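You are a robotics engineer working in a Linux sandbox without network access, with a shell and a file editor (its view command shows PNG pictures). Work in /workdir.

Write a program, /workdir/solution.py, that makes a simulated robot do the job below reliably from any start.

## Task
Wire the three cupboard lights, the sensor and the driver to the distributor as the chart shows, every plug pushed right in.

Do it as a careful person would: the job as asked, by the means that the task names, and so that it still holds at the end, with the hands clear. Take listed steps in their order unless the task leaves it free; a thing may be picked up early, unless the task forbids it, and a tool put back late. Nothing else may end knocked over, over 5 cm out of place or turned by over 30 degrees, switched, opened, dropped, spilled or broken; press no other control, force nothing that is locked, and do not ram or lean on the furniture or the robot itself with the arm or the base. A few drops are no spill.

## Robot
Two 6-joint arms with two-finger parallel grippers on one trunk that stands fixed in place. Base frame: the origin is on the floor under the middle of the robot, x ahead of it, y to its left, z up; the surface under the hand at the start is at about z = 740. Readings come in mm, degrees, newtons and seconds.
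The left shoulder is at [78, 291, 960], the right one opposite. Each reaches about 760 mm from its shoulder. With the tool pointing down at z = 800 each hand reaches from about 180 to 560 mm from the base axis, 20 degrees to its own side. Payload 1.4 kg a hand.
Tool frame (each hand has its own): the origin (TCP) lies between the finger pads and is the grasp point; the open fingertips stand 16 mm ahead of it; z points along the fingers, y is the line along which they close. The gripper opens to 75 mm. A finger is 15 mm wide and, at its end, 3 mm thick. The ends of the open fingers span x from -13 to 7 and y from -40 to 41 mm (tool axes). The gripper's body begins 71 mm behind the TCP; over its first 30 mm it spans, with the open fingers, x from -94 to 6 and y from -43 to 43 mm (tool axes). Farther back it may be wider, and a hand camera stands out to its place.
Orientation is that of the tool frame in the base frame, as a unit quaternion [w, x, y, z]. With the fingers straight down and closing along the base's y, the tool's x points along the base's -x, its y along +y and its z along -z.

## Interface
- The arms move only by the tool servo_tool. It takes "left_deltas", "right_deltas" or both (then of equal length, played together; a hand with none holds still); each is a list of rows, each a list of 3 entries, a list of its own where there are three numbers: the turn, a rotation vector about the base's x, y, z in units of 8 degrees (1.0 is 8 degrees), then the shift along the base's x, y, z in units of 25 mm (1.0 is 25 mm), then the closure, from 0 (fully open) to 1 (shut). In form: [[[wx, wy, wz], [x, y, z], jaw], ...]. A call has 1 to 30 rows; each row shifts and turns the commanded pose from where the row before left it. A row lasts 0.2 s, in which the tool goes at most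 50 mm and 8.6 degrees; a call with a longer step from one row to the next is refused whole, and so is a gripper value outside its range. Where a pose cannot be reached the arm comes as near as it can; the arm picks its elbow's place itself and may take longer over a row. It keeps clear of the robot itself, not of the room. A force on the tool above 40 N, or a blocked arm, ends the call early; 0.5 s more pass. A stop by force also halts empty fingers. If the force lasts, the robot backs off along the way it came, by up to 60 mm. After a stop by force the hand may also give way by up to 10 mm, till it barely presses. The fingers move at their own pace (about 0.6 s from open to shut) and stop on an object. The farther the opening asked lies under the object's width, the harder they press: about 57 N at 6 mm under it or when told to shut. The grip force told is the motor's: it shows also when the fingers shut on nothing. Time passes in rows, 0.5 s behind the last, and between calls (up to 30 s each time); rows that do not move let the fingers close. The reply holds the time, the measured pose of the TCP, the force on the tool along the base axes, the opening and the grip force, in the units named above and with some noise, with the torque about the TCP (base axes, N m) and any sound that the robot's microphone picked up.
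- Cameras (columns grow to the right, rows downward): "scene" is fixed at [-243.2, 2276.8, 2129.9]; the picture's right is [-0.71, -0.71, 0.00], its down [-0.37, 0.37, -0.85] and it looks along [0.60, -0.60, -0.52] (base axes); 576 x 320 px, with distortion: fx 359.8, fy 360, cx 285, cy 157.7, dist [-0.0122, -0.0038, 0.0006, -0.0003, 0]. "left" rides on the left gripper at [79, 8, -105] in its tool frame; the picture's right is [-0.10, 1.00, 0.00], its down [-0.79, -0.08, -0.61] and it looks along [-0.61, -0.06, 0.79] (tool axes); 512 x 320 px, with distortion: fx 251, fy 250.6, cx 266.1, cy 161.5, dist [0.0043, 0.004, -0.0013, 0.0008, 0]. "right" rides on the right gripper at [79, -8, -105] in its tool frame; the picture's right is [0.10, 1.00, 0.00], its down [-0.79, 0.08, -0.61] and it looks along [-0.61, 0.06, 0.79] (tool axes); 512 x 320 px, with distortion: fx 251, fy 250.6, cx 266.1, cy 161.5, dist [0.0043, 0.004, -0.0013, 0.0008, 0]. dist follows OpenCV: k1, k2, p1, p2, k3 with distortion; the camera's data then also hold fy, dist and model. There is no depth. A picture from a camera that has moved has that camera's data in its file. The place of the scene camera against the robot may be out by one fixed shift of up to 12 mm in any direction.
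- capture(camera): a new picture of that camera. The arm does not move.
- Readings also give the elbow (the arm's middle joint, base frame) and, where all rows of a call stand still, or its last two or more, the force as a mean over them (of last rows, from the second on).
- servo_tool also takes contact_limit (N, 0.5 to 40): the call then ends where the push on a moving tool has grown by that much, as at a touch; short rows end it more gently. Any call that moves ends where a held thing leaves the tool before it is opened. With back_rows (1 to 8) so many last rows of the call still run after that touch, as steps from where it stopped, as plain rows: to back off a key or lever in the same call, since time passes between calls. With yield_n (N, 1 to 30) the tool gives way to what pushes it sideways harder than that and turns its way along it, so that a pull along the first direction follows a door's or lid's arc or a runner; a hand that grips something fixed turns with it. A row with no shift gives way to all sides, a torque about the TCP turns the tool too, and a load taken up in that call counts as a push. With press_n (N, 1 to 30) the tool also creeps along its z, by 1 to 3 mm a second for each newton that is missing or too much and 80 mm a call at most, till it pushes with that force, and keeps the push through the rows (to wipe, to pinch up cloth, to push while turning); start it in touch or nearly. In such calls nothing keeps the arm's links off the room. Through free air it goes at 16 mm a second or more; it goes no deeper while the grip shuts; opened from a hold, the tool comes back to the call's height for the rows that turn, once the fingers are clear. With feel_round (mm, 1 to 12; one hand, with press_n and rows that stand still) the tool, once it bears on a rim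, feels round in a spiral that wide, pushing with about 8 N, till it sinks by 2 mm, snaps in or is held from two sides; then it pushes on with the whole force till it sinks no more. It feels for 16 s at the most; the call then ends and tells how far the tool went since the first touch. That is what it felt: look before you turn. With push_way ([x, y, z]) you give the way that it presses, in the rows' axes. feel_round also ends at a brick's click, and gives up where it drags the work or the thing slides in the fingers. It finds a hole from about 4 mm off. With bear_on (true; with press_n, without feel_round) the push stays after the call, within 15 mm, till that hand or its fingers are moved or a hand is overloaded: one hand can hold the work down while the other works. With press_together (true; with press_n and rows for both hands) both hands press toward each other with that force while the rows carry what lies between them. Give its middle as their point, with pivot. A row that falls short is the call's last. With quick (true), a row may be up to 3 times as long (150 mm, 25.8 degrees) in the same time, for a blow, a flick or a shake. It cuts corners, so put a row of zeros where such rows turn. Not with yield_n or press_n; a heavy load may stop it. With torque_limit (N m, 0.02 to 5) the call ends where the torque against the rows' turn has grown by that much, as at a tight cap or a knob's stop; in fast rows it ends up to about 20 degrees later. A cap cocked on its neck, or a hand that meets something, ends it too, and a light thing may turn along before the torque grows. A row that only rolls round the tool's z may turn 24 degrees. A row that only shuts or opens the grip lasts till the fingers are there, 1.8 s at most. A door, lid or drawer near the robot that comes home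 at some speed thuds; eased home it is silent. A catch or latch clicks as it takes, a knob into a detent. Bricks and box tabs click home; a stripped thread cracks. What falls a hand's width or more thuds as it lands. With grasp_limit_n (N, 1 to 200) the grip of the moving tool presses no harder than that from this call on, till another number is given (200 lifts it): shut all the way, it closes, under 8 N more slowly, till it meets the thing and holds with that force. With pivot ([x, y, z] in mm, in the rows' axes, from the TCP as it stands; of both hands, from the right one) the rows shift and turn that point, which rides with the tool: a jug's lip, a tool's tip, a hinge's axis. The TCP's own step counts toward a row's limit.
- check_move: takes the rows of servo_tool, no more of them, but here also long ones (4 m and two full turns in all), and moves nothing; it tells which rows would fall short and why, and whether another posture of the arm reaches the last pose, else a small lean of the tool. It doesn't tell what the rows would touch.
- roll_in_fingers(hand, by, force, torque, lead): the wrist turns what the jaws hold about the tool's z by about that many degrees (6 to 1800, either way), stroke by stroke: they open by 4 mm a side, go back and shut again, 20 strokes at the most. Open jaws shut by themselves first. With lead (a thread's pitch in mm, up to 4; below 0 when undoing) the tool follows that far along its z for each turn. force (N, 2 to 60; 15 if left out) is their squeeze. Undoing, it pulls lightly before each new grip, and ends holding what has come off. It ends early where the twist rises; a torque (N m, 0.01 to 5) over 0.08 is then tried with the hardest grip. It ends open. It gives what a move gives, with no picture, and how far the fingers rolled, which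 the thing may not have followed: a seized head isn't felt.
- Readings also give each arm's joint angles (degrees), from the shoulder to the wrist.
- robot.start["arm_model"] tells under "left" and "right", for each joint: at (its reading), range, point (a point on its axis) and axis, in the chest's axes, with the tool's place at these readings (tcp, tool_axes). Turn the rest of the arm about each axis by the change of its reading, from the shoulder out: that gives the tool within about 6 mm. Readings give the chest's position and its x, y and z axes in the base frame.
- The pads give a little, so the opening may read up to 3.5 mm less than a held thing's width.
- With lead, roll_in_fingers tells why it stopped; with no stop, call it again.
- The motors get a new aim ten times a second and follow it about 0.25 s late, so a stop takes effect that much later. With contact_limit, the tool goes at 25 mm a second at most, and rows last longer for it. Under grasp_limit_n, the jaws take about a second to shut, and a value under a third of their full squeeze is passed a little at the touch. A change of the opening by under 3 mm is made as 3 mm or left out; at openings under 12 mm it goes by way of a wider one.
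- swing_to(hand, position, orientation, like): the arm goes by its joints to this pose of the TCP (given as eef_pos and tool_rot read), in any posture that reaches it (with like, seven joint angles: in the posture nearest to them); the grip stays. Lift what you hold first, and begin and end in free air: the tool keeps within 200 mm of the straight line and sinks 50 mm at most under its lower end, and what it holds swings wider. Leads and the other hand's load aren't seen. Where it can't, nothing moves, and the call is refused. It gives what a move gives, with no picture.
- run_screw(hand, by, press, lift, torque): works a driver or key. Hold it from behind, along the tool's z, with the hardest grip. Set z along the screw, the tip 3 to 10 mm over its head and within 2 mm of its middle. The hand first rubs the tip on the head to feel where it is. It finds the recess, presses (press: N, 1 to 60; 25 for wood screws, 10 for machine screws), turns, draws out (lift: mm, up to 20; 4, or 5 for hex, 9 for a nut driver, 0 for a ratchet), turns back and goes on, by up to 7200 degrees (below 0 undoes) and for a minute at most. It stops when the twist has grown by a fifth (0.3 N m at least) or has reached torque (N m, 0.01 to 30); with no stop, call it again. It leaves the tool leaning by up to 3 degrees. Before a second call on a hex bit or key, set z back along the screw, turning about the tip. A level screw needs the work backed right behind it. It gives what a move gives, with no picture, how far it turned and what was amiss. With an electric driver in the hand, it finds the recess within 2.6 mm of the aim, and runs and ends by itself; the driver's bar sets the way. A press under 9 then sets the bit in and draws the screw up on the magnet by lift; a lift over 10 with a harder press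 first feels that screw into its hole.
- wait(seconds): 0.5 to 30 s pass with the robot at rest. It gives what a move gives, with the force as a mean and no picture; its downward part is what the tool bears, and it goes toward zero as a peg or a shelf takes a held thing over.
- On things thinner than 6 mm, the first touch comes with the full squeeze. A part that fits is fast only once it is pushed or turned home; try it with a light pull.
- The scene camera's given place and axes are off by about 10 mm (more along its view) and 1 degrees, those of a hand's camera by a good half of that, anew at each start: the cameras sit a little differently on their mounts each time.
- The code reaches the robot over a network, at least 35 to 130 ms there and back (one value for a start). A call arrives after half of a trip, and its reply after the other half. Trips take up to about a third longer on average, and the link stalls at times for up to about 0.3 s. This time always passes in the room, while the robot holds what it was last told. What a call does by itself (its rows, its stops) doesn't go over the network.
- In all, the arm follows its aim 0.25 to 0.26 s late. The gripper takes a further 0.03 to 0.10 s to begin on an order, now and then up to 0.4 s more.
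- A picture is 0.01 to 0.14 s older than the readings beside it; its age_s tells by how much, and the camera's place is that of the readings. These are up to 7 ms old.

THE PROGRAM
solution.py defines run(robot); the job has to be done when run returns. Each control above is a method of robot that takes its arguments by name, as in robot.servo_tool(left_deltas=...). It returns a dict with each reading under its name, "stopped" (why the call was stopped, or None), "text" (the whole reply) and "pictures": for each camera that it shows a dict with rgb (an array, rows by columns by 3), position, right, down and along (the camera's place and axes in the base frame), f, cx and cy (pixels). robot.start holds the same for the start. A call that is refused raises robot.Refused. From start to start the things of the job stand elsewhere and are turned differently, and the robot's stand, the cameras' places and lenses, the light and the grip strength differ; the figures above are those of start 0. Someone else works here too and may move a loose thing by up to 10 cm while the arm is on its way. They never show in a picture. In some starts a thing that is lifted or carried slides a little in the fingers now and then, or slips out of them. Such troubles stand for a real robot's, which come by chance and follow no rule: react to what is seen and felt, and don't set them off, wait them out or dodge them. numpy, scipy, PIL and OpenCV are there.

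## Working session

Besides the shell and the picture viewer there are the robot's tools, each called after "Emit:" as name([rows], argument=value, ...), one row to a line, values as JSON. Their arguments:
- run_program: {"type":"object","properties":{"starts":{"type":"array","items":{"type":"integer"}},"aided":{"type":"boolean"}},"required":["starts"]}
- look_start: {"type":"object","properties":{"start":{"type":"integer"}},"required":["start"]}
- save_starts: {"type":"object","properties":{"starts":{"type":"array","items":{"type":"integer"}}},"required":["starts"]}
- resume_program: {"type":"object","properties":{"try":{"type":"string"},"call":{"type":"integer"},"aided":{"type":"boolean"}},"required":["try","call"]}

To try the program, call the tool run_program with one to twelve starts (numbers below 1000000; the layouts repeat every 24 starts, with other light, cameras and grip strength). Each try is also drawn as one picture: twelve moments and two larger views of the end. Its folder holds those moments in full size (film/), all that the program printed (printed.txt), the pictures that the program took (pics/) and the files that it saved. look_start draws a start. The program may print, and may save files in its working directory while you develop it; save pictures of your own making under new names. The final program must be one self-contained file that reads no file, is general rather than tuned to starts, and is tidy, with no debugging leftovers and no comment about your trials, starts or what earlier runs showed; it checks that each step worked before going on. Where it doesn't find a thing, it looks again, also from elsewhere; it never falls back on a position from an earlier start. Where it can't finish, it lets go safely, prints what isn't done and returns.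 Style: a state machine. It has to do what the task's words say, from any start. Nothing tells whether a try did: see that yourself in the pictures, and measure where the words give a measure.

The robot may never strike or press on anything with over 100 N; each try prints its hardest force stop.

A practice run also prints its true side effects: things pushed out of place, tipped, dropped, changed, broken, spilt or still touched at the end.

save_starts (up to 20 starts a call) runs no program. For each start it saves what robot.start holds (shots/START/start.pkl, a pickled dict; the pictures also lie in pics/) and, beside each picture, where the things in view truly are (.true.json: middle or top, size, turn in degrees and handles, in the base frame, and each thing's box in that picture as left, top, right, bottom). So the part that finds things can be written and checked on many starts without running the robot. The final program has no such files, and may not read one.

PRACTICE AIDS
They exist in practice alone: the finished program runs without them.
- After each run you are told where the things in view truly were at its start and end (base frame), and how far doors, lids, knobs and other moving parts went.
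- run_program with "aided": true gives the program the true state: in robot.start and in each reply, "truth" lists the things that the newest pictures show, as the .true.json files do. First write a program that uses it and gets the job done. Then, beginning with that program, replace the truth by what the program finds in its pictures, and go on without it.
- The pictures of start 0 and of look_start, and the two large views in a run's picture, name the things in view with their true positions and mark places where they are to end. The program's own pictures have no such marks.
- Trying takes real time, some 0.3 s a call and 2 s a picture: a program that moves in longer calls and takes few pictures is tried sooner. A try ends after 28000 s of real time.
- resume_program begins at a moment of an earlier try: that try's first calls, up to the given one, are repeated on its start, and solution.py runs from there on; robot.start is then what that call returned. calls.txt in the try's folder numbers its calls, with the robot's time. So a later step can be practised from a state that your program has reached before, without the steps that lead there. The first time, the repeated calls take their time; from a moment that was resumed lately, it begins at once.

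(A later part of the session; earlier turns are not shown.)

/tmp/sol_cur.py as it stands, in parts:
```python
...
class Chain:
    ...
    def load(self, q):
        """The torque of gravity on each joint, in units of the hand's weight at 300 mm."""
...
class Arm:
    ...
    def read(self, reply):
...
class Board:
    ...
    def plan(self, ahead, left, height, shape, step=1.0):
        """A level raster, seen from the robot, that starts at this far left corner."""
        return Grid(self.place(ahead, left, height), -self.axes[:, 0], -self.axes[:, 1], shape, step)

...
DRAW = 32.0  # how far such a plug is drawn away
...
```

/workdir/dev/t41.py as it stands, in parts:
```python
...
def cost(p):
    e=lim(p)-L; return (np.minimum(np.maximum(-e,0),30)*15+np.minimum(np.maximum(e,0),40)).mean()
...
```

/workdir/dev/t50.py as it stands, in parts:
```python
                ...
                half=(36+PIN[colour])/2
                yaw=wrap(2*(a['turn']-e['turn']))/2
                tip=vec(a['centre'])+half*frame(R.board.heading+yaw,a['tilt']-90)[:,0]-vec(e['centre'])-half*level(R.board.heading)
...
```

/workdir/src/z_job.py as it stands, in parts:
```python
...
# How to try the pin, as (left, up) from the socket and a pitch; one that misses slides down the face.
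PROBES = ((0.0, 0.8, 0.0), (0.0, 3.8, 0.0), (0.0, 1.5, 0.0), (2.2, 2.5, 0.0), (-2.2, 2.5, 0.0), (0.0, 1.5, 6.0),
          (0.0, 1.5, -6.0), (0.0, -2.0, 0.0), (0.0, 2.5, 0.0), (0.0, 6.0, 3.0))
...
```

```bash
cd /workdir; sed -i "s/yaw=wrap(2\*(a\['turn'\]-e\['turn'\]))\/2/yaw=0/" dev/t50.py; python3 dev/t50.py 030 | tail -n +2
```

```text
030_start146 603 black [-26.7   0.7 -13. ] pitch -39 yaw 0 [0.0, 0.8] ['3.0', '7.75', '0.65']
030_start146 627 black [-32.4  -1.3 -12. ] pitch -48 yaw 0 [0.0, 3.8] ['-24.0', '6.25', '0.02']
030_start160 518 white [-18.    0.2   0.7] pitch 17 yaw 0 [0.0, 0.8] ['-18.0', '6.25', '0.21']
030_start160 548 white [-23.3   0.2  14.8] pitch 31 yaw 0 [0.0, 3.8] ['-13.0', '0.75', '0.13']
030_start160 734 black [-18.1   0.2   1.2] pitch 5 yaw 0 [0.0, 0.8] ['-15.0', '4.5', '0.41']
030_start164 707 black [-15.1  -0.9   1.7] pitch 6 yaw 0 [0.0, 0.8] ['-6.0', '3.0', '0.64']
030_start164 724 black [-14.5  -0.9   5.9] pitch 11 yaw 0 [0.0, 3.8] ['-2.0', '4.75', '0.56']
030_start164 860 red [-18.    0.2   2.2] pitch -2 yaw 0 [0.0, 0.8] ['0.0', '-1.5', '0.48']
white 66 tip ahead,left,up,pitch,yaw,probe,fit [-15.01  -0.07   0.6    0.     0.     0.     0.8   -1.     0.75] [1.48 0.84 0.89 2.96 0.   0.   0.   1.48 0.74] min [-18.07  -2.16  -2.    -8.     0.  ] max [-12.     1.44   2.     6.     0.  ]
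black 21 tip ahead,left,up,pitch,yaw,probe,fit [-19.31  -0.66   2.33   5.     0.     0.     0.8   -6.     1.5 ] [1.16 0.59 0.82 2.96 0.   0.   0.   1.48 1.11] min [-22.03  -1.41   0.01  -9.     0.  ] max [-16.2    0.91   5.43  10.     0.  ]
red 10 tip ahead,left,up,pitch,yaw,probe,fit [-14.55  -0.15   2.3    4.5    0.     0.     0.8   -5.5    1.12] [3.63 0.55 0.74 2.22 0.   0.   0.   2.22 2.59] min [-18.    -1.12   1.2   -1.     0.  ] max [-10.22   1.     5.6    8.     0.  ]
```

```bash
cd /workdir; sed -i 's/^PROBES = ((0.0, 0.8, 0.0)/PROBES = ((0.0, 1.2, 0.0)/' src/z_job.py; grep -n "plan\|TROUBLE\|scan black\|in hand" runs/030_start146/log.txt | cut -c1-210 | sed 's/|.*//' | tail -75
```

```text
62:[129 203s] plan black [-40.  33.] -8 to 80.0 left cost 3.2 z [ 0.5   0.   -0.87]   along -3 roll 0.0 goal ([-46.0, 110.0], -8)
65:[132 212s] plan black [-41.  34.] -14 to 80.0 right cost 3.4 z [ 0.5   0.   -0.87]   along -3 roll 0.0 goal ([-46.0, 110.0], 6)
74:[160 260s] scan black 2 [([-92.0, 256.0], 118, 1.4, 1.1), ([-44.0, 79.0], 13, 1.3, 1.3)]
78:[160 260s] plan white [-109.  -60.] -101 to 48.0 left cost 0.4 z [ 0.44  0.   -0.9 ]   along -3 roll 0 goal None
81:[162 266s] plan white [-108.  -60.] -104 to 48.0 left cost 0.6 z [ 0.44  0.   -0.9 ]   along -3 roll 0 goal None
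91:[175 289s] in hand -3.0 1.0 0.39 0.92 11.9 
111:[209 339s] scan black 2 [([-90.0, 266.0], 124, 1.5, 1.0), ([-40.0, 79.0], -6, 1.3, 0.7)]
115:[209 339s] plan white [-175.  -66.] -101 to -16.0 left cost 0.6 z [ 0.56  0.   -0.83]   along -3 roll 0 goal None
118:[212 349s] plan white [-174.  -66.] -103 to -16.0 left cost 0.6 z [ 0.56  0.   -0.83]   along -3 roll 0 goal None
127:[224 369s] in hand -2.0 1.5 0.48 1.08 11.9 
150:[260 433s] scan black 2 [([-90.0, 266.0], 124, 1.5, 1.1), ([-40.0, 79.0], -10, 1.4, 0.9)]
154:[260 433s] plan white [-141.  340.] 94 to -48.0 left cost 2.7 z [ 0.44  0.   -0.9 ]   along -3 roll -12 goal None
157:[263 441s] plan white [-140.  339.] 96 to -48.0 left cost 3.2 z [ 0.44  0.   -0.9 ]   along -3 roll -12 goal None
164:[273 473s] in hand -4.0 1.25 0.32 0.93 11.9 
186:[310 533s] scan black 2 [([-89.0, 267.0], 124, 1.6, 1.0), ([-39.0, 79.0], -8, 1.4, 0.9)]
190:[310 533s] plan red [-132. -227.] 149 to -80.0 right cost 5.0 z [-0.17  0.   -0.98] rev  along -3 roll 0.0 goal ([-76.0, -110.0], 84)
193:[312 541s] plan red [-132. -227.] 150 to -80.0 right cost 4.9 z [-0.17  0.   -0.98] rev  along -3 roll 0.0 goal ([-76.0, -110.0], 85)
202:[339 594s] scan black 2 [([-90.0, 267.0], 124, 1.5, 1.1), ([-40.0, 79.0], -9, 1.4, 0.9)]
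206:[339 594s] plan white [-124. -174.] -152 to -223.0 right cost 3.7 z [-0.17  0.   -0.98] rev  along -3 roll 0.0 goal ([-78.0, -273.0], -88)
209:[342 606s] plan white [-123. -173.] -152 to -223.0 right cost 3.6 z [-0.17  0.   -0.98] rev  along -3 roll 0.0 goal ([-77.0, -271.0], -87)
218:[352 633s] plan white [ -77. -269.] -86 to -223.0 right cost 0.3 z [ 0.44  0.   -0.9 ]   along -3 roll 0 goal None
221:[354 640s] plan white [ -81. -258.] -101 to -223.0 right cost 0.5 z [ 0.44  0.   -0.9 ]   along -3 roll 0 goal None
228:[364 662s] in hand -5.0 0.5 0.35 0.67 11.9 
253:[403 725s] scan black 2 [([-90.0, 267.0], 123, 1.5, 1.0), ([-40.0, 78.0], -8, 1.4, 0.8)]
257:[403 725s] plan black [-90. 267.] 123 to 139.0 left cost 2.2 z [-0.17  0.   -0.98] rev  along -3 roll 0.0 goal ([-56.0, 149.0], 43)
260:[405 731s] plan black [-89. 268.] 123 to 139.0 left cost 2.2 z [-0.17  0.   -0.98] rev  along -3 roll 0.0 goal ([-56.0, 149.0], 43)
270:[433 785s] scan black 2 [([-66.0, 157.0], 49, 1.4, 1.4), ([-50.0, 42.0], -66, 1.3, 0.8)]
274:[433 785s] plan white [-16. 435.] 96 to 213.0 left cost 0.4 z [ 0.44  0.   -0.9 ]   along -3 roll 0 goal None
277:[436 794s] plan white [-14. 435.] 96 to 213.0 left cost 0.4 z [ 0.44  0.   -0.9 ]   along -3 roll 0 goal None
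286:[448 823s] in hand 3.0 0.75 0.34 0.73 11.9 
312:[487 892s] scan black 2 [([-66.0, 157.0], 46, 1.4, 1.4), ([-50.0, 42.0], -67, 1.1, 0.9)]
316:[487 892s] plan white [-90. 396.] 79 to 297.0 left cost 0.3 z [ 0.44  0.   -0.9 ]   along -3 roll 0 goal None
319:[490 900s] plan white [-89. 396.] 78 to 297.0 left cost 0.3 z [ 0.44  0.   -0.9 ]   along -3 roll 0 goal None
326:[500 922s] in hand -1.0 0.5 0.45 0.99 11.9 
344:[533 975s] scan black 2 [([-66.0, 157.0], 48, 1.4, 1.4), ([-50.0, 42.0], -64, 1.2, 0.9)]
348:[533 975s] plan black [-50.  42.] -64 to 80.0 left cost 7.6 z [ 0.17  0.   -0.98]   along -35 roll 0.0 goal ([-150.0, 2.0], -64)
351:[536 984s] plan black [-50.  48.] -63 to 80.0 left cost 1.1 z [ 0.56  0.   -0.83]   along -7 roll 0 goal None
356:[541 993s] TROUBLE PICK something lies under the fingers
360:[560 1021s] scan black 2 [([-66.0, 157.0], 48, 1.4, 1.4), ([-48.0, 43.0], -66, 1.2, 1.0)]
364:[560 1021s] plan black [-48.  43.] -66 to 80.0 right cost 7.6 z [-0.17  0.   -0.98] rev  along -35 roll 0.0 goal ([-148.0, 3.0], -66)
367:[562 1029s] plan black [-47.  43.] -67 to 80.0 right cost 7.6 z [-0.17  0.   -0.98] rev  along -35 roll 0.0 goal ([-147.0, 3.0], -67)
377:[573 1056s] plan black [-149.    6.] -67 to 80.0 left cost 0.2 z [ 0.44  0.   -0.9 ]   along -3 roll 0 goal None
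380:[576 1066s] plan black [-146.    9.] -72 to 80.0 left cost 0.2 z [ 0.44  0.   -0.9 ]   along -3 roll 0 goal None
392:[591 1093s] in hand 3.0 7.75 0.65 0.65 12.2 
425:[620 1164s] in hand -24.0 6.25 0.02 0.35 11.9 
453:[641 1222s] TROUBLE INSERT the plug does not go home
457:[665 1261s] scan black 2 [([-60.0, 193.0], 49, 1.4, 1.0), ([-82.0, 80.0], 72, 1.3, 0.4)]
461:[665 1261s] plan black [-82.  80.] 72 to 80.0 right cost 0.4 z [ 0.17  0.   -0.98]   along -3 roll 0 goal None
464:[667 1268s] plan black [-83.  81.] 55 to 80.0 right cost 0.4 z [ 0.17  0.   -0.98]   along -3 roll 0 goal None
474:[680 1290s] in hand -16.0 7.0 0.61 1.01 12.2 
494:[715 1347s] scan black 1 [([-37.0, 200.0], 26, 0.8, 0.3), ([-12.0, 90.0], 169, 0.7, 0.2)]
498:[715 1347s] plan black [-37. 200.] 26 to 139.0 left cost 3.6 z [ 0.56  0.   -0.83]   along -7 roll 0 goal None
501:[717 1352s] plan black [-36. 198.] 26 to 139.0 left cost 3.6 z [ 0.56  0.   -0.83]   along -7 roll 0 goal None
510:[726 1366s] TROUBLE PICK something lies under the fingers
514:[745 1394s] scan black 1 [([-6.0, 78.0], 90, 0.6, 0.2)]
518:[745 1394s] TROUBLE CHOOSE no hand can take the black plug
522:[763 1420s] scan black 1 [([-13.0, 204.0], 173, 0.8, 0.5), ([-22.0, 75.0], 166, 0.6, 0.4)]
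526:[763 1420s] TROUBLE CHOOSE no hand can take the black plug
530:[781 1447s] scan black 1 [([-13.0, 205.0], 169, 0.8, 0.5), ([-13.0, 90.0], 173, 0.7, 0.3)]
534:[781 1447s] TROUBLE CHOOSE no hand can take the black plug
538:[799 1475s] scan black 1 [([-6.0, 79.0], 91, 0.6, 0.2)]
542:[799 1475s] TROUBLE CHOOSE no hand can take the black plug
546:[817 1501s] scan black 1 [([-13.0, 206.0], 166, 0.9, 0.5), ([-12.0, 90.0], 177, 0.9, 0.5)]
550:[817 1501s] TROUBLE CHOOSE no hand can take the black plug
554:[835 1528s] scan black 1 [([-6.0, 80.0], 92, 0.6, 0.1)]
558:[835 1528s] TROUBLE CHOOSE no hand can take the black plug
562:[853 1554s] scan black 1 [([-6.0, 80.0], 92, 0.6, 0.0)]
566:[853 1554s] TROUBLE CHOOSE no hand can take the black plug
570:[871 1580s] scan black 1 [([-13.0, 205.0], 168, 0.8, 0.5), ([-11.0, 90.0], 170, 0.7, 0.3)]
574:[871 1580s] TROUBLE CHOOSE no hand can take the black plug
578:[889 1610s] scan black 1 [([-15.0, 79.0], -107, 0.6, 0.2)]
582:[889 1610s] plan black [-15.  79.] -107 to 139.0 left cost 5.0 z [ 0.    0.74 -0.67]  DRAWING along 0 roll 0.0 goal ([-46.0, 88.0], -107)
585:[892 1619s] TROUBLE INSPECT no hand can take the black plug
589:[910 1644s] scan black 1 [([-13.0, 205.0], 168, 0.8, 0.5)]
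593:[910 1644s] TROUBLE CHOOSE no hand can take the black plug
```

View /workdir/runs/030_start146/film.png

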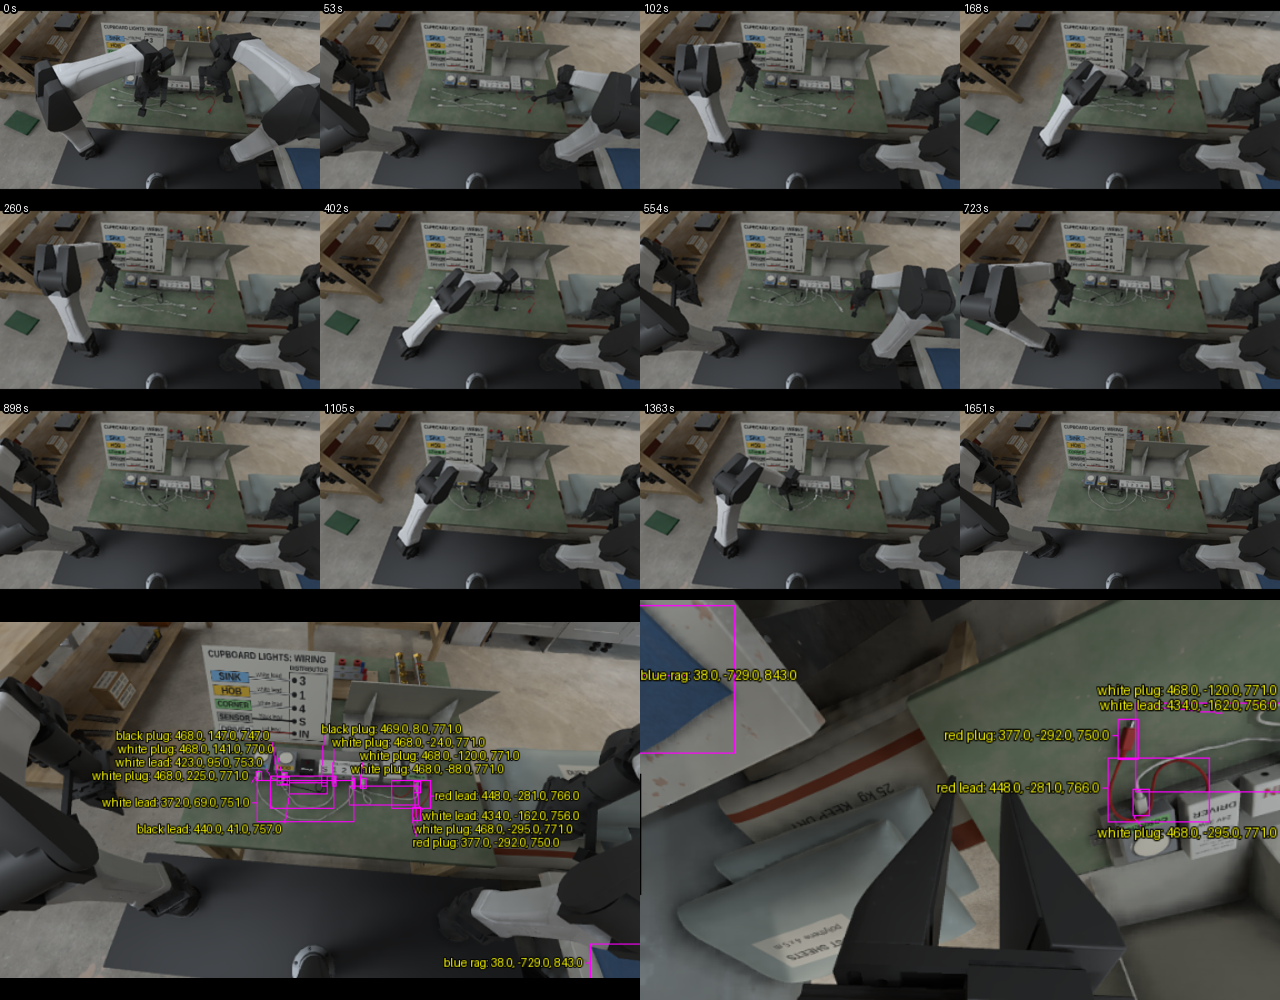

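```bash
cd /workdir; cat dev/pic.py | head -20; grep -n "capture" runs/030_start146/calls.txt | awk '{print $1}' | cut -d: -f2 | tr '\n' ' ' | tail -c 700; G=0.7 python3 dev/pic.py 030_start146 1.4 2 576 667 717 892
```

```text
"""pic.py run scale cols call[@x0,y0,x1,y1]... : pictures taken at these calls (log numbering), turned upright"""
import sys,pickle,glob,os,cv2,numpy as np
run='/workdir/runs/'+sys.argv[1]; k=float(sys.argv[2]); cols=int(sys.argv[3])
start,calls=pickle.load(open(f'{run}/calls.pkl','rb'))
files=sorted([f for f in glob.glob(f'{run}/pics/*.png') if not os.path.basename(f).startswith('000_')],key=lambda f:int(os.path.basename(f).split('_')[0]))
own=[(i,p) for i,c in enumerate(calls,1) if not isinstance(c[2],str) for p in c[2]['pictures'].values()]
new=[p for i,p in own if 'file' not in p]
for p,f in zip(new,files[len(files)-len(new):]): p['file']=f
F={i:p['file'] for i,p in own}; ims=[]
for a in sys.argv[4:]:
    n,_,box=a.partition('@')
    ns=[i for i in F if int(n.split('-')[0])<=i<=int(n.split('-')[1])] if '-' in n else [max(i for i in F if i<=int(n))]
    for n in ns:
        im=cv2.imread(F[n])[::-1,::-1]
        if box: x0,y0,x1,y1=map(int,box.split(',')); im=im[y0:y1,x0:x1]
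        im=cv2.resize(np.ascontiguousarray(im),None,fx=k,fy=k,interpolation=cv2.INTER_CUBIC)
        if os.environ.get('G'): im=np.uint8(255*(im/255.)**float(os.environ['G']))
        cv2.putText(im,str(n),(3,14),0,.5,(0,255,255),1); ims.append(im)
h=max(i.shape[0] for i in ims)+2; w=max(i.shape[1] for i in ims)+2; M=np.zeros((h*-(-len(ims)//cols),w*cols,3),'u1')
for j,i in enumerate(ims): M[j//cols*h:j//cols*h+i.shape[0],j%cols*w:j%cols*w+i.shape[1]]=i
310 312 324 326 328 330 333 335 337 339 342 354 362 364 366 388 390 392 394 397 399 401 403 405 418 420 422 424 427 429 431 433 436 446 448 450 472 474 476 478 481 483 485 487 490 498 500 502 518 520 522 524 527 529 531 533 536 545 547 549 551 554 556 558 560 562 576 589 591 593 618 620 622 650 652 654 656 659 661 663 665 667 678 680 682 700 702 704 706 709 711 713 715 717 730 732 734 736 739 741 743 745 748 750 752 754 757 759 761 763 766 768 770 772 775 777 779 781 784 786 788 790 793 795 797 799 802 804 806 808 811 813 815 817 820 822 824 826 829 831 833 835 838 840 842 844 847 849 851 853 856 858 860 862 865 867 869 871 874 876 878 880 883 885 887 889 892 895 897 899 901 904 906 908 910 
```

View /workdir/view/a.png

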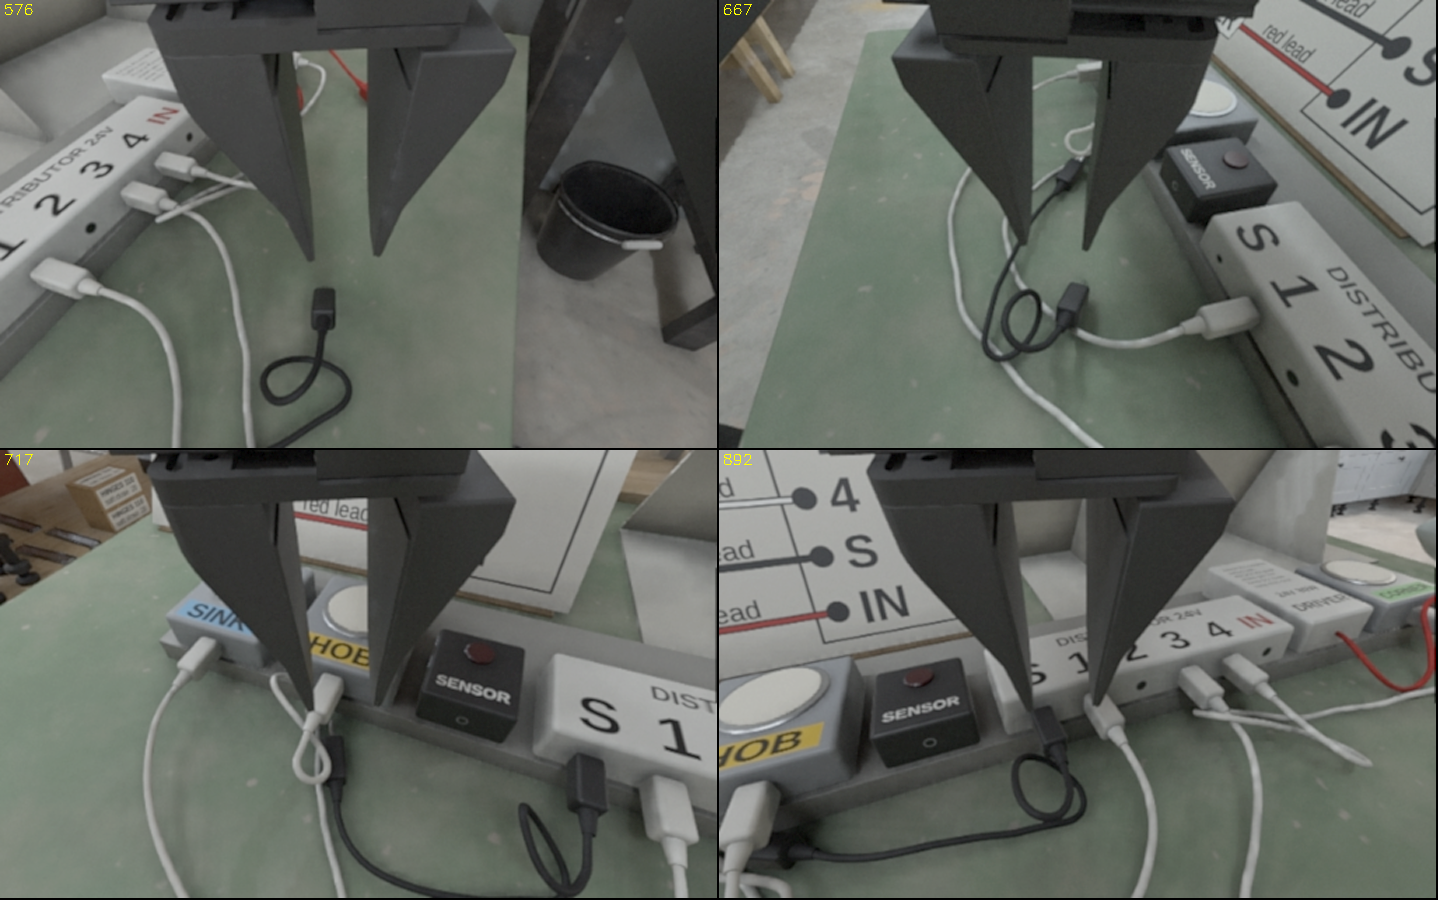

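```bash
cd /workdir; grep -v "settle\|offsets\|margin\|  push\|shove\|scan white\|scan red" runs/030_start148/log.txt | awk -F'[][ ]' '$2>=556 && $2<=700' | cut -c1-200 | sed 's/|.*//'
```

```text
[561 1018s]   eased [1.38 0.44 0.08] [-5.6  2.9  1.9] 11.9 snap
[563 1021s] == SCAN
[580 1046s] scan black 1 [([-32.0, 213.0], 7, 1.0, 0.3), ([-7.0, 79.0], 94, 0.6, 0.3)]
[580 1046s] == CHOOSE
[580 1046s] plan black [-32. 213.] 7 to 139.0 left cost 0.2 z [ 0.44  0.   -0.9 ]   along -3 roll 0 goal None
[580 1046s] == INSPECT
[584 1057s] inspect [(array([-2.53, -4.22,  0.  ]), 143.0, 0.53, 0.76)]
[584 1057s] TROUBLE INSPECT no hand can take the black plug
[584 1057s] == RECOVER
[586 1061s] == SCAN
[603 1084s] scan black 1 [([-32.0, 212.0], 5, 1.0, 0.3)]
[603 1084s] == CHOOSE
[603 1084s] plan black [-32. 212.] 5 to 139.0 left cost 0.2 z [ 0.44  0.   -0.9 ]   along -3 roll 0 goal None
[603 1084s] == INSPECT
[607 1096s] inspect [(array([-1.58, -2.37,  0.  ]), 149.0, 0.48, 0.75)]
[607 1096s] TROUBLE INSPECT no hand can take the black plug
[607 1096s] == RECOVER
[608 1098s] == SCAN
[625 1122s] scan black 1 [([-32.0, 211.0], -2, 1.3, 0.1), ([-10.0, 93.0], 150, 0.7, 0.3)]
[625 1122s] == CHOOSE
[625 1122s] plan black [-32. 211.] 179 to 139.0 left cost 9.9 z [-0.5   0.   -0.87] rev  along -3 roll 0.0 goal ([-79.0, 335.0], 99)
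[625 1122s] == INSPECT
[629 1144s] inspect [(array([ 4.06, -0.86,  0.  ]), -5.5, 0.8, 0.43)]
[629 1144s] plan black [-37. 212.] 173 to 139.0 left cost 9.6 z [-0.5   0.   -0.87] rev  along -3 roll 0.0 goal ([-158.0, 115.0], 123)
[629 1144s] == PICK
[633 1162s] down [-0.7  -1.11  0.72] [0.1 0.2 1.8]
[635 1165s] shut [ 0.1  -1.37  0.34] [-0.05 -0.17 -0.15] 12.2 [ 0.4 -0.5  1.2]
[636 1167s]   stopped: stopped in row 5 (left hand): the force on the tool changed by as much as was asked; the commanded pose now li
[636 1167s]    halt 0 5 [ 0.  -0.3 -2.3]
[637 1169s] == LAY
[638 1172s]   stopped: stopped in row 3 (left hand): the force on the tool changed by as much as was asked; the commanded pose now li
[638 1172s]    halt 1 17 [-1.5  0.7  0.8]
[639 1175s]   stopped: stopped in row 6 (left hand): the force on the tool changed by as much as was asked; the commanded pose now li
[639 1175s]    halt 4 17 [-0.4  0.2 -2.1]
[640 1178s]   stopped: stopped in row 5 (left hand): the force on the tool changed by as much as was asked; the commanded pose now li
[640 1178s]    halt 6 17 [ 0.2  0.2 -2.6]
[641 1181s]   stopped: stopped in row 4 (left hand): the force on the tool changed by as much as was asked; the commanded pose now li
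[641 1181s]    halt 7 17 [ 0.1 -0.4 -2.6]
[642 1183s] TROUBLE LAY a lead holds the left hand back
[642 1183s] == RECOVER
[643 1184s]   stopped: stopped in row 1 (left hand): the force on the tool passed its limit at 62 N (the readings are from after the 
[644 1186s] == SCAN
[661 1210s] scan black 1 [([-42.0, 231.0], 2, 1.3, 0.6)]
[661 1210s] == CHOOSE
[661 1210s] plan black [-42. 231.] 2 to 139.0 left cost 3.6 z [ 0.56  0.   -0.83]   along -7 roll 0 goal None
[661 1210s] == INSPECT
[665 1220s] inspect [(array([ 0.48, -0.52,  0.  ]), 5.5, 1.47, 1.06)]
[665 1220s] plan black [-41. 230.] 8 to 139.0 left cost 7.2 z [ 0.17 -0.24 -0.96]   along -3 roll 0.0 goal ([-141.0, 230.0], 8)
[665 1220s] == PICK
[679 1241s] down [-0.66 -3.69 15.86] [-0.4  1.3  8.1]
[679 1241s] TROUBLE PICK something lies under the fingers
[679 1241s] == RECOVER
[681 1244s] == SCAN
[698 1267s] scan black 1 [([-43.0, 232.0], 1, 1.3, 0.4)]
[698 1267s] == CHOOSE
[698 1267s] plan black [-43. 232.] 1 to 139.0 left cost 5.1 z [ 0.56  0.   -0.83]   along -7 roll 0 goal None
[698 1267s] == INSPECT
```

```bash
cd /workdir; G=0.7 python3 dev/pic.py 030_start148 1.4 2 584 607 630 690
```

```text
(no output)
```

View /workdir/view/a.png

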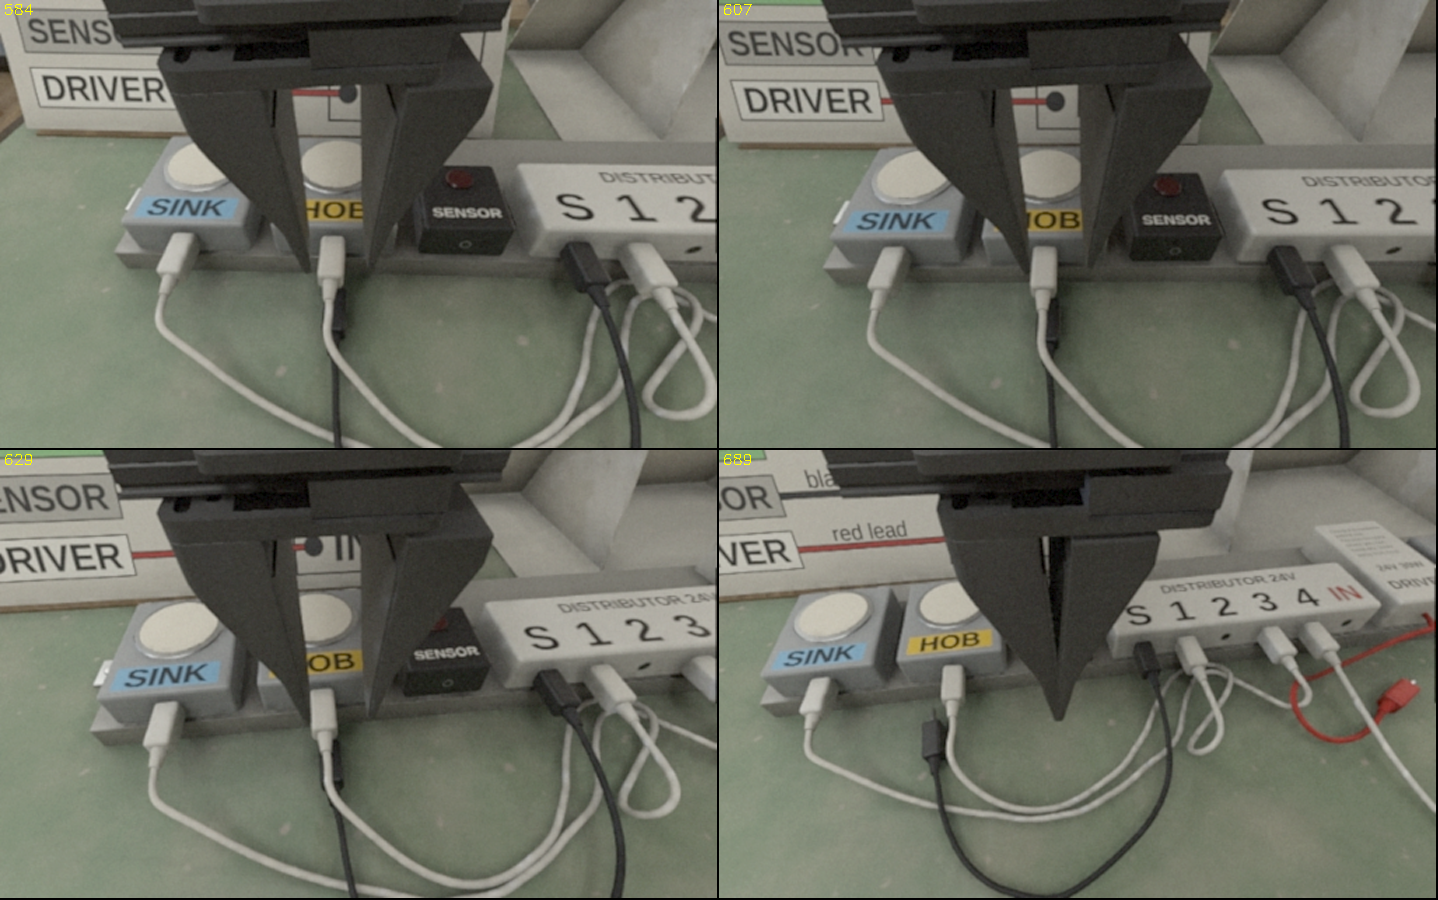

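```bash
cd /workdir; for f in runs/02[58]_start*/log.txt runs/030_start*/log.txt; do echo -n "$(basename $(dirname $f)) "; python3 - $f <<'E'
import sys,re
L=open(sys.argv[1]).read().splitlines(); prev=None; first=None
for l in L:
    if 'scan black' in l:
        n=int(l.split('scan black ')[1][0]); ps=eval(l.split('scan black ')[1][2:])
        if n==2: prev=[(int(p[0][0]),int(p[0][1]),p[1]) for p in ps[:2]]; first=first or prev
        if n==1: print('start',first,'before',prev,'after',[(int(p[0][0]),int(p[0][1]),p[1],p[2]) for p in ps[:1]]); break
else: print()
E
done
```

```text
025_start100 start [(-74, 161, 113), (-80, -129, -109)] before [(-93, 73, -68), (-31, 170, -42)] after [(-30, 155, -29, 1.4)]
025_start101 start [(-42, 257, 88), (-39, -42, -87)] before [(-52, 191, 7), (-36, 101, 41)] after [(-49, 181, -6, 1.1)]
025_start103 start [(-19, 218, 94), (-14, -82, -84)] before [(-83, 82, -16), (-53, 139, -21)] after [(-40, 133, -27, 0.6)]
025_start105 start [(-38, 264, 92), (-32, -37, -81)] before [(-48, 141, -10), (-33, 83, 13)] after [(-50, 141, -26, 1.0)]
025_start107 
025_start109 start [(-40, 253, 90), (-32, -46, -86)] before [(-74, 82, -6), (-66, 143, -26)] after [(-68, 144, -25, 1.1)]
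025_start110 start [(-91, 199, 114), (-17, -92, -79)] before [(-69, 160, 0), (-30, 117, 38)] after [(-70, 179, 6, 1.4)]
025_start111 start [(-39, 230, 86), (-59, -70, -93)] before [(-75, 162, 16), (-30, 97, 36)] after [(-84, 183, 13, 1.4)]
025_start112 start [(-108, -17, -90), (-71, 285, 84)] before [(-142, 47, -37), (-77, 250, 20)] after [(-75, 255, 33, 1.2)]
025_start113 start [(-64, 195, 100), (-17, -103, -78)] before [(-54, 66, 28)] after []
025_start98 
025_start99 start [(-28, 270, 94), (-15, -30, -94)] before [(-63, 145, -34), (-31, 83, -19)] after [(-52, 152, -25, 1.2)]
028_start120 
028_start121 start [(-59, -105, -94), (-81, 195, 90)] before [(-127, 108, 40), (-69, 162, 76)] after [(-64, 156, 91, 1.3)]
028_start124 start [(-72, 162, 110), (-79, -130, -111)] before [(-168, 57, -38), (-39, 180, -6)] after [(-38, 201, -2, 1.2)]
028_start126 start [(-76, -140, -103), (-15, 155, 68)] before [(-69, 70, 6), (-49, 124, -30)] after [(-52, 123, -44, 1.3)]
028_start128 start [(-65, 306, 94), (-19, 10, -85)] before [(-105, 115, -19), (-73, 169, -36)] after [(-65, 177, 12, 1.3)]
028_start130 
028_start132 start [(-42, 226, 91), (-16, -73, -88)] before [(-30, 169, -2), (-22, 131, 40)] after [(-35, 173, -14, 1.0)]
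028_start138 start [(-57, -72, -97), (-34, 230, 86)] before [(-91, 23, 0), (-47, 142, 0)] after [(-41, 181, -12, 1.2)]
028_start139 start [(-70, 230, 94), (-38, -71, -84)] before [(-59, 197, 9), (-29, 119, 33)] after [(-63, 200, 2, 1.3)]
028_start140 start [(-24, -61, -90), (-18, 242, 88)] before [(-74, 166, -25), (-69, 123, 12)] after [(-74, 165, -23, 1.5)]
028_start141 
028_start142 start [(-48, -31, -96), (-14, 267, -109)] before [(-30, 191, 12), (-29, 79, 24)] after [(-32, 190, 2, 1.3)]
030_start144 start [(-15, -12, -94), (-16, 290, 90)] before [(-40, 186, -21), (-32, 108, -4)] after [(-42, 184, -6, 1.3)]
030_start146 start [(-92, 241, 113), (-13, -49, -76)] before [(-60, 193, 49), (-82, 80, 72)] after [(-37, 200, 26, 0.8)]
030_start148 start [(-72, 162, 111), (-78, -129, -111)] before [(-66, 85, -12), (-34, 194, -20)] after [(-32, 213, 7, 1.0)]
030_start154 start [(-45, -89, -91), (-12, 213, 88)] before [(-58, 76, 8), (-46, 141, -6)] after [(-45, 129, -39, 1.3)]
030_start157 start [(-39, 254, 86), (-30, -48, -90)] before [(-63, 146, -32), (-83, 70, -12)] after [(-63, 146, -30, 1.5)]
030_start158 start [(-90, 199, 116), (-13, -94, -72)] before [(-49, 186, -6), (-30, 117, 22)] after [(-51, 191, 0, 1.5)]
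030_start160 start [(-107, -16, -94), (-71, 285, 83)] before [(-96, 8, -32), (-66, 158, -23)] after [(-72, 204, -2, 1.4)]
030_start161 start [(-64, 195, 100), (-16, -104, -86)] before [(-48, 144, -8), (-30, 63, 8)] after [(-49, 162, -21, 1.5)]
030_start164 start [(-16, 241, 90), (-23, -63, -86)] before [(-79, 128, 15), (-93, 166, -29)] after [(-93, 166, -28, 1.5)]
030_start165 start [(-69, 147, 100), (-15, -152, -86)] before [(-31, 187, 4), (-37, 82, 11)] after [(-33, 186, -2, 1.3)]
030_start167 start [(-53, 221, 92), (-80, -78, -108)] before [(-66, 176, -30), (-74, 125, 36)] after [(-66, 175, -30, 1.7)]
```

```bash
cd /workdir; for r in 030_start148 030_start144 030_start158 030_start165 028_start142 028_start124; do echo == $r; python3 - runs/$r/log.txt <<'E'
import sys,re
L=open(sys.argv[1]).read().splitlines(); last=None; plan=None
for l in L:
    if '] plan ' in l: plan=l
    if '== PICK' in l or '== DRAW' in l: print('   ',re.sub(r' cost.*?(rev|DRAWING|along)',r' \1',plan.split('] plan ')[1]).replace('along -3 roll 0.0','').replace('along -3 roll 0 goal None',''))
    if 'scan black' in l:
        n=int(l.split('scan black ')[1][0]); ps=eval(l.split('scan black ')[1][2:])
        print(sorted([(int(p[0][1]),int(p[0][0]),p[1]) for p in ps[:n]]),end='')
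        if n==1: print(); break
E
done
```

```text
== 030_start148
[(-129, -78, -111), (162, -72, 111)]    black [ -78. -126.] -107 to 80.0 left  goal ([-66.0, 110.0], 3)
[(107, -62, 2), (287, -73, 38)]    white [ -86. -225.] -98 to 48.0 right 
[(106, -63, 2), (286, -74, 40)]    white [ -24. -184.] -85 to -16.0 right 
[(105, -62, 0), (286, -74, 38)]    red [-163.  -35.] -150 to -80.0 right rev   goal ([-46.0, -110.0], -55)
[(105, -62, 2), (287, -74, 38)]    white [-214.  309.] 92 to -48.0 left 
[(106, -63, 1), (287, -74, 38)]    white [-198. -194.] -49 to -223.0 right 
[(105, -62, 4), (286, -74, 38)]    black [-73. 286.] 37 to 139.0 left  goal ([-46.0, 149.0], 2)
[(83, -58, 24), (148, -47, -4)]    white [-19. 249.] 99 to 213.0 left rev   goal ([-80.0, 230.0], 79)
    white [-81. 235.] 94 to 213.0 left 
[(77, -61, 29), (149, -47, -6)]    white [-133.  274.] 104 to 297.0 left 
[(85, -66, -12), (194, -34, -20)]    black [-66.  85.] -12 to 80.0 left 
[(213, -32, 7)]
== 030_start144
[(-12, -15, -94), (290, -16, 90)]    black [-15. -13.] -88 to 80.0 right DRAWING along 0 roll 0.0 goal ([-47.0, -15.0], -88)
    black [-40. -15.] -92 to 80.0 left  goal ([-46.0, 110.0], 3)
[(92, -43, -15), (311, -25, 37)]    white [ -71. -131.] -85 to 48.0 left 
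[(88, -29, -25), (314, -27, 36)]    white [-105. -240.] -93 to -16.0 left 
[(87, -28, -22), (315, -26, 30)]    white [-176.  299.] 84 to -48.0 left 
[(87, -29, -22), (313, -27, 36)]    red [-188. -250.] 142 to -80.0 right  goal ([-66.0, -110.0], 2)
[(86, -28, -22), (313, -25, 28)]    white [-228. -231.] -41 to -223.0 right  goal ([-188.0, -211.0], -41)
    white [-186. -211.] -43 to -223.0 right 
[(86, -28, -27), (312, -26, 32)]    white [-128.  251.] 66 to 297.0 left  goal ([-148.0, 271.0], 66)
[(87, -29, -21), (314, -26, 36)]    black [-25. 313.] 33 to 139.0 left  goal ([-46.0, 139.0], -2)
[(96, -30, 7), (141, -49, -15)]    white [-120.  345.] 96 to 213.0 left 
[(93, -29, 23), (153, -69, 4)]    white [-147.  270.] 72 to 297.0 left 
[(108, -32, -4), (186, -40, -21)]    black [-31. 108.] -9 to 80.0 left 
[(184, -42, -6)]
== 030_start158
[(-94, -13, -72), (199, -90, 116)]    black [-13. -93.] -83 to 80.0 right DRAWING along 0 roll 0.0 goal ([-45.0, -96.0], -83)
    black [-40. -98.] -86 to 80.0 left  goal ([-46.0, 110.0], 9)
[(107, -46, 9), (288, -106, 46)]    white [-133.  -94.] -108 to 48.0 left 
[(107, -47, 13), (288, -106, 48)]    white [ -76. -135.] -85 to -16.0 left 
[(118, -30, 9), (288, -106, 46)]    white [-176.  243.] 104 to -48.0 left 
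[(119, -29, 9), (295, -108, 46)]    red [-159. -235.] 148 to -80.0 left rev   goal ([-56.0, -110.0], 68)
[(121, -29, 8), (295, -109, 41)]    white [-154.  231.] -139 to -223.0 left rev   goal ([-188.0, 170.0], -104)
    white [-192.  169.] -101 to -223.0 left along -3 roll -24 goal None
[(121, -29, 9), (294, -111, 46)]    black [-110.  293.] 46 to 139.0 left  goal ([-46.0, 159.0], -4)
[(122, -28, 20), (162, -48, -12)]    white [-12. 369.] 65 to 213.0 left 
[(124, -25, 33), (163, -57, 7)]    white [-146.  336.] 80 to 297.0 left 
[(117, -30, 22), (186, -49, -6)]    black [-30. 117.] 19 to 80.0 left 
[(191, -51, 0)]
== 030_start165
[(-152, -15, -86), (147, -69, 100)]    black [ -15. -152.] -78 to 80.0 right DRAWING along 0 roll 0.0 goal ([-46.0, -159.0], -78)
    black [ -43. -157.] -81 to 80.0 left  goal ([-56.0, 100.0], -1)
[(98, -52, -1), (239, -59, 12)]    white [-104. -218.] -88 to 48.0 left 
[(97, -52, 2), (241, -63, 9)]    white [-176. -164.] -94 to -16.0 left 
[(97, -53, -7), (242, -63, 11)]    white [-181.  344.] 85 to -48.0 left 
[(97, -52, 0), (241, -63, 11)]    red [-136. -280.] 143 to -80.0 right rev   goal ([-46.0, -110.0], 108)
[(95, -52, -4), (241, -63, 9)]    white [-223. -186.] -34 to -223.0 right  goal ([-183.0, -166.0], -34)
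    white [-184. -166.] -34 to -223.0 right 
[(96, -52, 3), (241, -63, 10)]    black [-62. 240.] 11 to 139.0 left  goal ([-46.0, 139.0], -9)
[(87, -50, 16), (141, -47, -18)]    white [-101.  257.] 80 to 213.0 left 
[(84, -39, 16), (187, -32, 6)]    white [-138.  366.] 75 to 297.0 left 
[(82, -37, 11), (187, -31, 4)]    black [-37.  82.] 11 to 80.0 left 
[(186, -33, -2)]
== 028_start142
[(-31, -48, -96), (267, -14, -109)]    black [-46. -30.] -97 to 80.0 left  goal ([-56.0, 110.0], -2)
[(78, -63, -32), (313, -24, 41)]    black [-62.  78.] -30 to 80.0 left  goal ([-46.0, 110.0], 5)
[(85, -51, -18), (313, -24, 38)]    white [ -97. -186.] -91 to 48.0 left 
[(83, -49, -23), (315, -26, 37)]    white [-168. -176.] -96 to -16.0 left 
[(83, -49, -23), (314, -27, 38)]    white [-226.  330.] 92 to -48.0 left 
[(83, -50, -20), (315, -26, 36)]    red [-126. -247.] 142 to -80.0 right  goal ([-66.0, -110.0], 2)
[(83, -49, -23), (315, -25, 36)]    white [-200. -217.] -39 to -223.0 right  goal ([-160.0, -197.0], -39)
    white [-159. -196.] -41 to -223.0 right 
[(82, -49, -22), (314, -25, 38)]    black [-24. 315.] 36 to 139.0 left  goal ([-46.0, 139.0], 1)
[(87, -46, 20), (140, -47, -7)]    white [-96. 290.] 80 to 213.0 left 
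[(84, -35, 32), (171, -56, 13)]    white [-116.  344.] 61 to 297.0 left 
[(79, -29, 24), (191, -30, 12)]    black [-28.  79.] 22 to 80.0 left 
[(190, -32, 2)]
== 028_start124
[(-130, -79, -111), (162, -72, 110)]    black [ -79. -128.] -114 to 80.0 left  goal ([-66.0, 110.0], -4)
[(107, -66, -2), (299, -72, 46)]    white [ -84. -226.] -98 to 48.0 right 
[(106, -66, -4), (298, -72, 49)]    white [ -24. -184.] -85 to -16.0 right 
[(104, -65, -2), (299, -73, 45)]    red [-104.  -27.] -174 to -80.0 right rev   goal ([-66.0, -110.0], -50)
[(96, -62, -7), (299, -73, 45)]    white [-213.  309.] 92 to -48.0 left 
[(97, -62, -4), (299, -73, 44)]    white [-198. -192.] -45 to -223.0 right 
[(96, -62, -4), (299, -73, 44)]    black [-71. 298.] 42 to 139.0 left  goal ([-46.0, 139.0], -7)
[(96, -62, 2), (141, -48, -21)]    white [-19. 253.] 97 to 213.0 left rev   goal ([-80.0, 233.0], 77)
    white [-81. 236.] 93 to 213.0 left 
[(81, -70, -12), (144, -48, -25)]    white [-131.  272.] 105 to 297.0 left 
[(100, -86, -66), (190, -19, 86)]    black [-85. 104.] -62 to 80.0 left 
[(57, -168, -38), (180, -39, -6)]    black [-168.   57.] -39 to 80.0 left 
[(201, -38, -2)]
```

```bash
cd /workdir; cat > dev/cc.py <<'E'
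"""cc.py RUN a b : calls a..b in short"""
import pickle,sys,numpy as np
np.set_printoptions(precision=1,suppress=True,linewidth=200)
start,calls=pickle.load(open(f'/workdir/runs/{sys.argv[1]}/calls.pkl','rb'))
for k in range(int(sys.argv[2]),int(sys.argv[3])+1):
    n,kw,r=calls[k-1]
    if n=='capture' or isinstance(r,str): print(k,n,kw if n=='capture' else r); continue
    h='left' if 'left_deltas' in kw else 'right'; rows=kw[h+'_deltas']
    print(k,r['t'],h,len(rows),'shift',25*np.sum([x[1] for x in rows],0),'turn',8*np.sum([x[0] for x in rows],0),'jaw',round(rows[-1][2],2),{a:b for a,b in kw.items() if 'deltas' not in a},'->',r[h+'_eef_pos'],r[h+'_finger_gap'],r[h+'_ft_force'],np.array(r[h+'_joint angles']),(r['stopped'] or '')[:int(sys.argv[4]) if len(sys.argv)>4 else 90],r.get('heard') or '')
E
python3 dev/cc.py 030_start148 635 644 400; grep -n "stopped" runs/030_start158/log.txt | cut -c1-200; python3 dev/cc.py 030_start158 305 314 400
```

```text
635 1164.7 left 3 shift [0. 0. 0.] turn [0. 0. 0.] jaw 1.0 {} -> [490.7, 187.2, 760.4] 12.2 [0.4, -0.5, 1.2] [ 16.1  38.2   0.  110.3   1.5  95.6   6.3]  
636 1167.2 left 5 shift [10.7 -1.8 35.6] turn [ 0.  -2.   0.8] jaw 1.0 {'contact_limit': 14.0} -> [490.3, 188.9, 763.9] 11.9 [0.0, -0.3, -2.3] [ 16.1  37.9   0.  109.5   3.2  95.9   6.4] stopped in row 5 (left hand): the force on the tool changed by as much as was asked; the commanded pose now lies on the row's line, as far along as the tool got 
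637 1169.4 left 5 shift [ 3.2 -1.4 24.1] turn [ 0.3 -0.5  0.4] jaw 1.0 {'contact_limit': 14.0} -> [489.9, 188.7, 766.1] 11.9 [3.9, -1.1, -11.3] [ 16.1  37.7   0.  109.    4.3  96.    6.5]  
638 1171.5 left 17 shift [-112.4 -115.6    7. ] turn [ -1.    1.3 -50.7] jaw 1.0 {'contact_limit': 14.0} -> [480.3, 193.3, 781.0] 11.9 [-1.5, 0.7, 0.8] [ 15.9  35.    0.  108.5   9.9  96.    6.2] stopped in row 3 (left hand): the force on the tool changed by as much as was asked; the commanded pose now lies on the row's line, as far along as the tool got 
639 1175.3 left 16 shift [-110.9 -118.   -14.4] turn [ -0.9   0.9 -50.3] jaw 1.0 {'contact_limit': 14.0} -> [472.1, 182.3, 783.8] 11.9 [-0.4, 0.2, -2.1] [ 18.8  32.4   0.  113.8   4.2  96.1  -4.6] stopped in row 6 (left hand): the force on the tool changed by as much as was asked; the commanded pose now lies on the row's line, as far along as the tool got 
640 1178.2 left 13 shift [-83.4 -88.1 -21.2] turn [ -0.7   0.3 -37.9] jaw 1.0 {'contact_limit': 14.0} -> [471.1, 184.3, 783.0] 11.9 [0.2, 0.2, -2.6] [ 19.6  31.4   0.  116.9  -0.1  97.  -11.4] stopped in row 5 (left hand): the force on the tool changed by as much as was asked; the commanded pose now lies on the row's line, as far along as the tool got 
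641 1180.7 left 11 shift [-68.4 -71.1 -24. ] turn [ -0.8   0.2 -30.6] jaw 1.0 {'contact_limit': 14.0} -> [469.1, 186.4, 782.6] 11.9 [0.1, -0.4, -2.6] [ 20.1  30.7   0.  119.5  -3.4  97.5 -16.8] stopped in row 4 (left hand): the force on the tool changed by as much as was asked; the commanded pose now lies on the row's line, as far along as the tool got 
642 1183.1 left 8 shift [ 50.2  59.7 -38.5] turn [ 0.9 -0.5 25.6] jaw 1.0 {} -> [483.2, 204.5, 764.9] 11.9 [-18.9, -7.5, 21.9] [ 16.6  39.1   0.  105.5  11.8 100.3   0.2]  
643 1184.2 left 3 shift [0. 0. 0.] turn [0. 0. 0.] jaw 0.71 {} -> [486.1, 204.3, 760.0] 22.1 [-0.5, -0.1, 1.3] [ 16.3  40.    0.  105.3  10.5  99.5   0.3] stopped in row 1 (left hand): the force on the tool passed its limit at 62 N (the readings are from after the stop); the commanded pose is now the measured one 
644 1186.3 left 7 shift [ 3.4  1.1 77.8] turn [-0.2 -0.6 -0.2] jaw 0.71 {} -> [486.4, 205.9, 826.7] 22.1 [0.0, 0.1, -1.7] [ 16.2  31.8   0.  100.9  23.5  99.9   0.2]  
190:[311 539s]   stopped: stopped in row 9 (left hand): the force on the tool passed its limit at 43 N (the readings are from after the 
191:[311 539s] TROUBLE SCAN the left arm was stopped: stopped in row 9 (left hand): the force on the tool passed its limit at 43 N (the readings are from after the stop); the commanded pose is now the
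305 530.6 left 6 shift [-124.6   45.1    6.6] turn [10.   0.1 -0.3] jaw 1.0 {} -> [322.9, 348.2, 860.0] 0.0 [13.4, -27.1, -6.8] [-19.2   6.1   0.  126.9  37.7  72.3 -13.6]  
306 capture {'camera': 'left'}
307 533.1 left 7 shift [ -46.3 -178.9    1.7] turn [10.2 13.4 -1.3] jaw 1.0 {} -> [235.1, 250.0, 862.1] 0.0 [0.0, -0.4, -1.3] [ 21.    8.6   0.  127.   57.3 101.9  24.9]  
308 capture {'camera': 'left'}
309 535.7 left 7 shift [160.2 -75.7  -2.3] turn [-19.9 -10.5   0.7] jaw 1.0 {} -> [378.8, 187.7, 866.3] 0.0 [-1.3, 0.9, -0.5] [17.  27.8  0.  96.1 56.2 90.1 18.9]  
310 capture {'camera': 'left'}
311 538.6 left 10 shift [-133.8  243.6  138.2] turn [-0.  -3.  29.8] jaw 1.0 {} -> [329.4, 319.3, 972.1] 0.0 [-1.8, 0.7, 0.1] [-17.7   0.8   0.  107.6  64.   70.    9. ] stopped in row 9 (left hand): the force on the tool passed its limit at 43 N (the readings are from after the stop); the commanded pose is now the measured one thud
312 540.1 left 3 shift [0. 0. 0.] turn [0. 0. 0.] jaw 0.71 {} -> [329.3, 319.7, 970.3] 21.8 [0.2, -0.6, -0.6] [-17.7   1.2   0.  107.6  64.   70.1   9. ]  
313 545.7 left 7 shift [  78.    99.4 -113.9] turn [ 18.5   7.9 -11. ] jaw 1.0 {} -> [403.4, 415.9, 855.1] 0.0 [-3.7, -1.6, 1.2] [-18.6  31.7   0.   92.2  53.5  89.   -4.4]  
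314 capture {'camera': 'left'}
```

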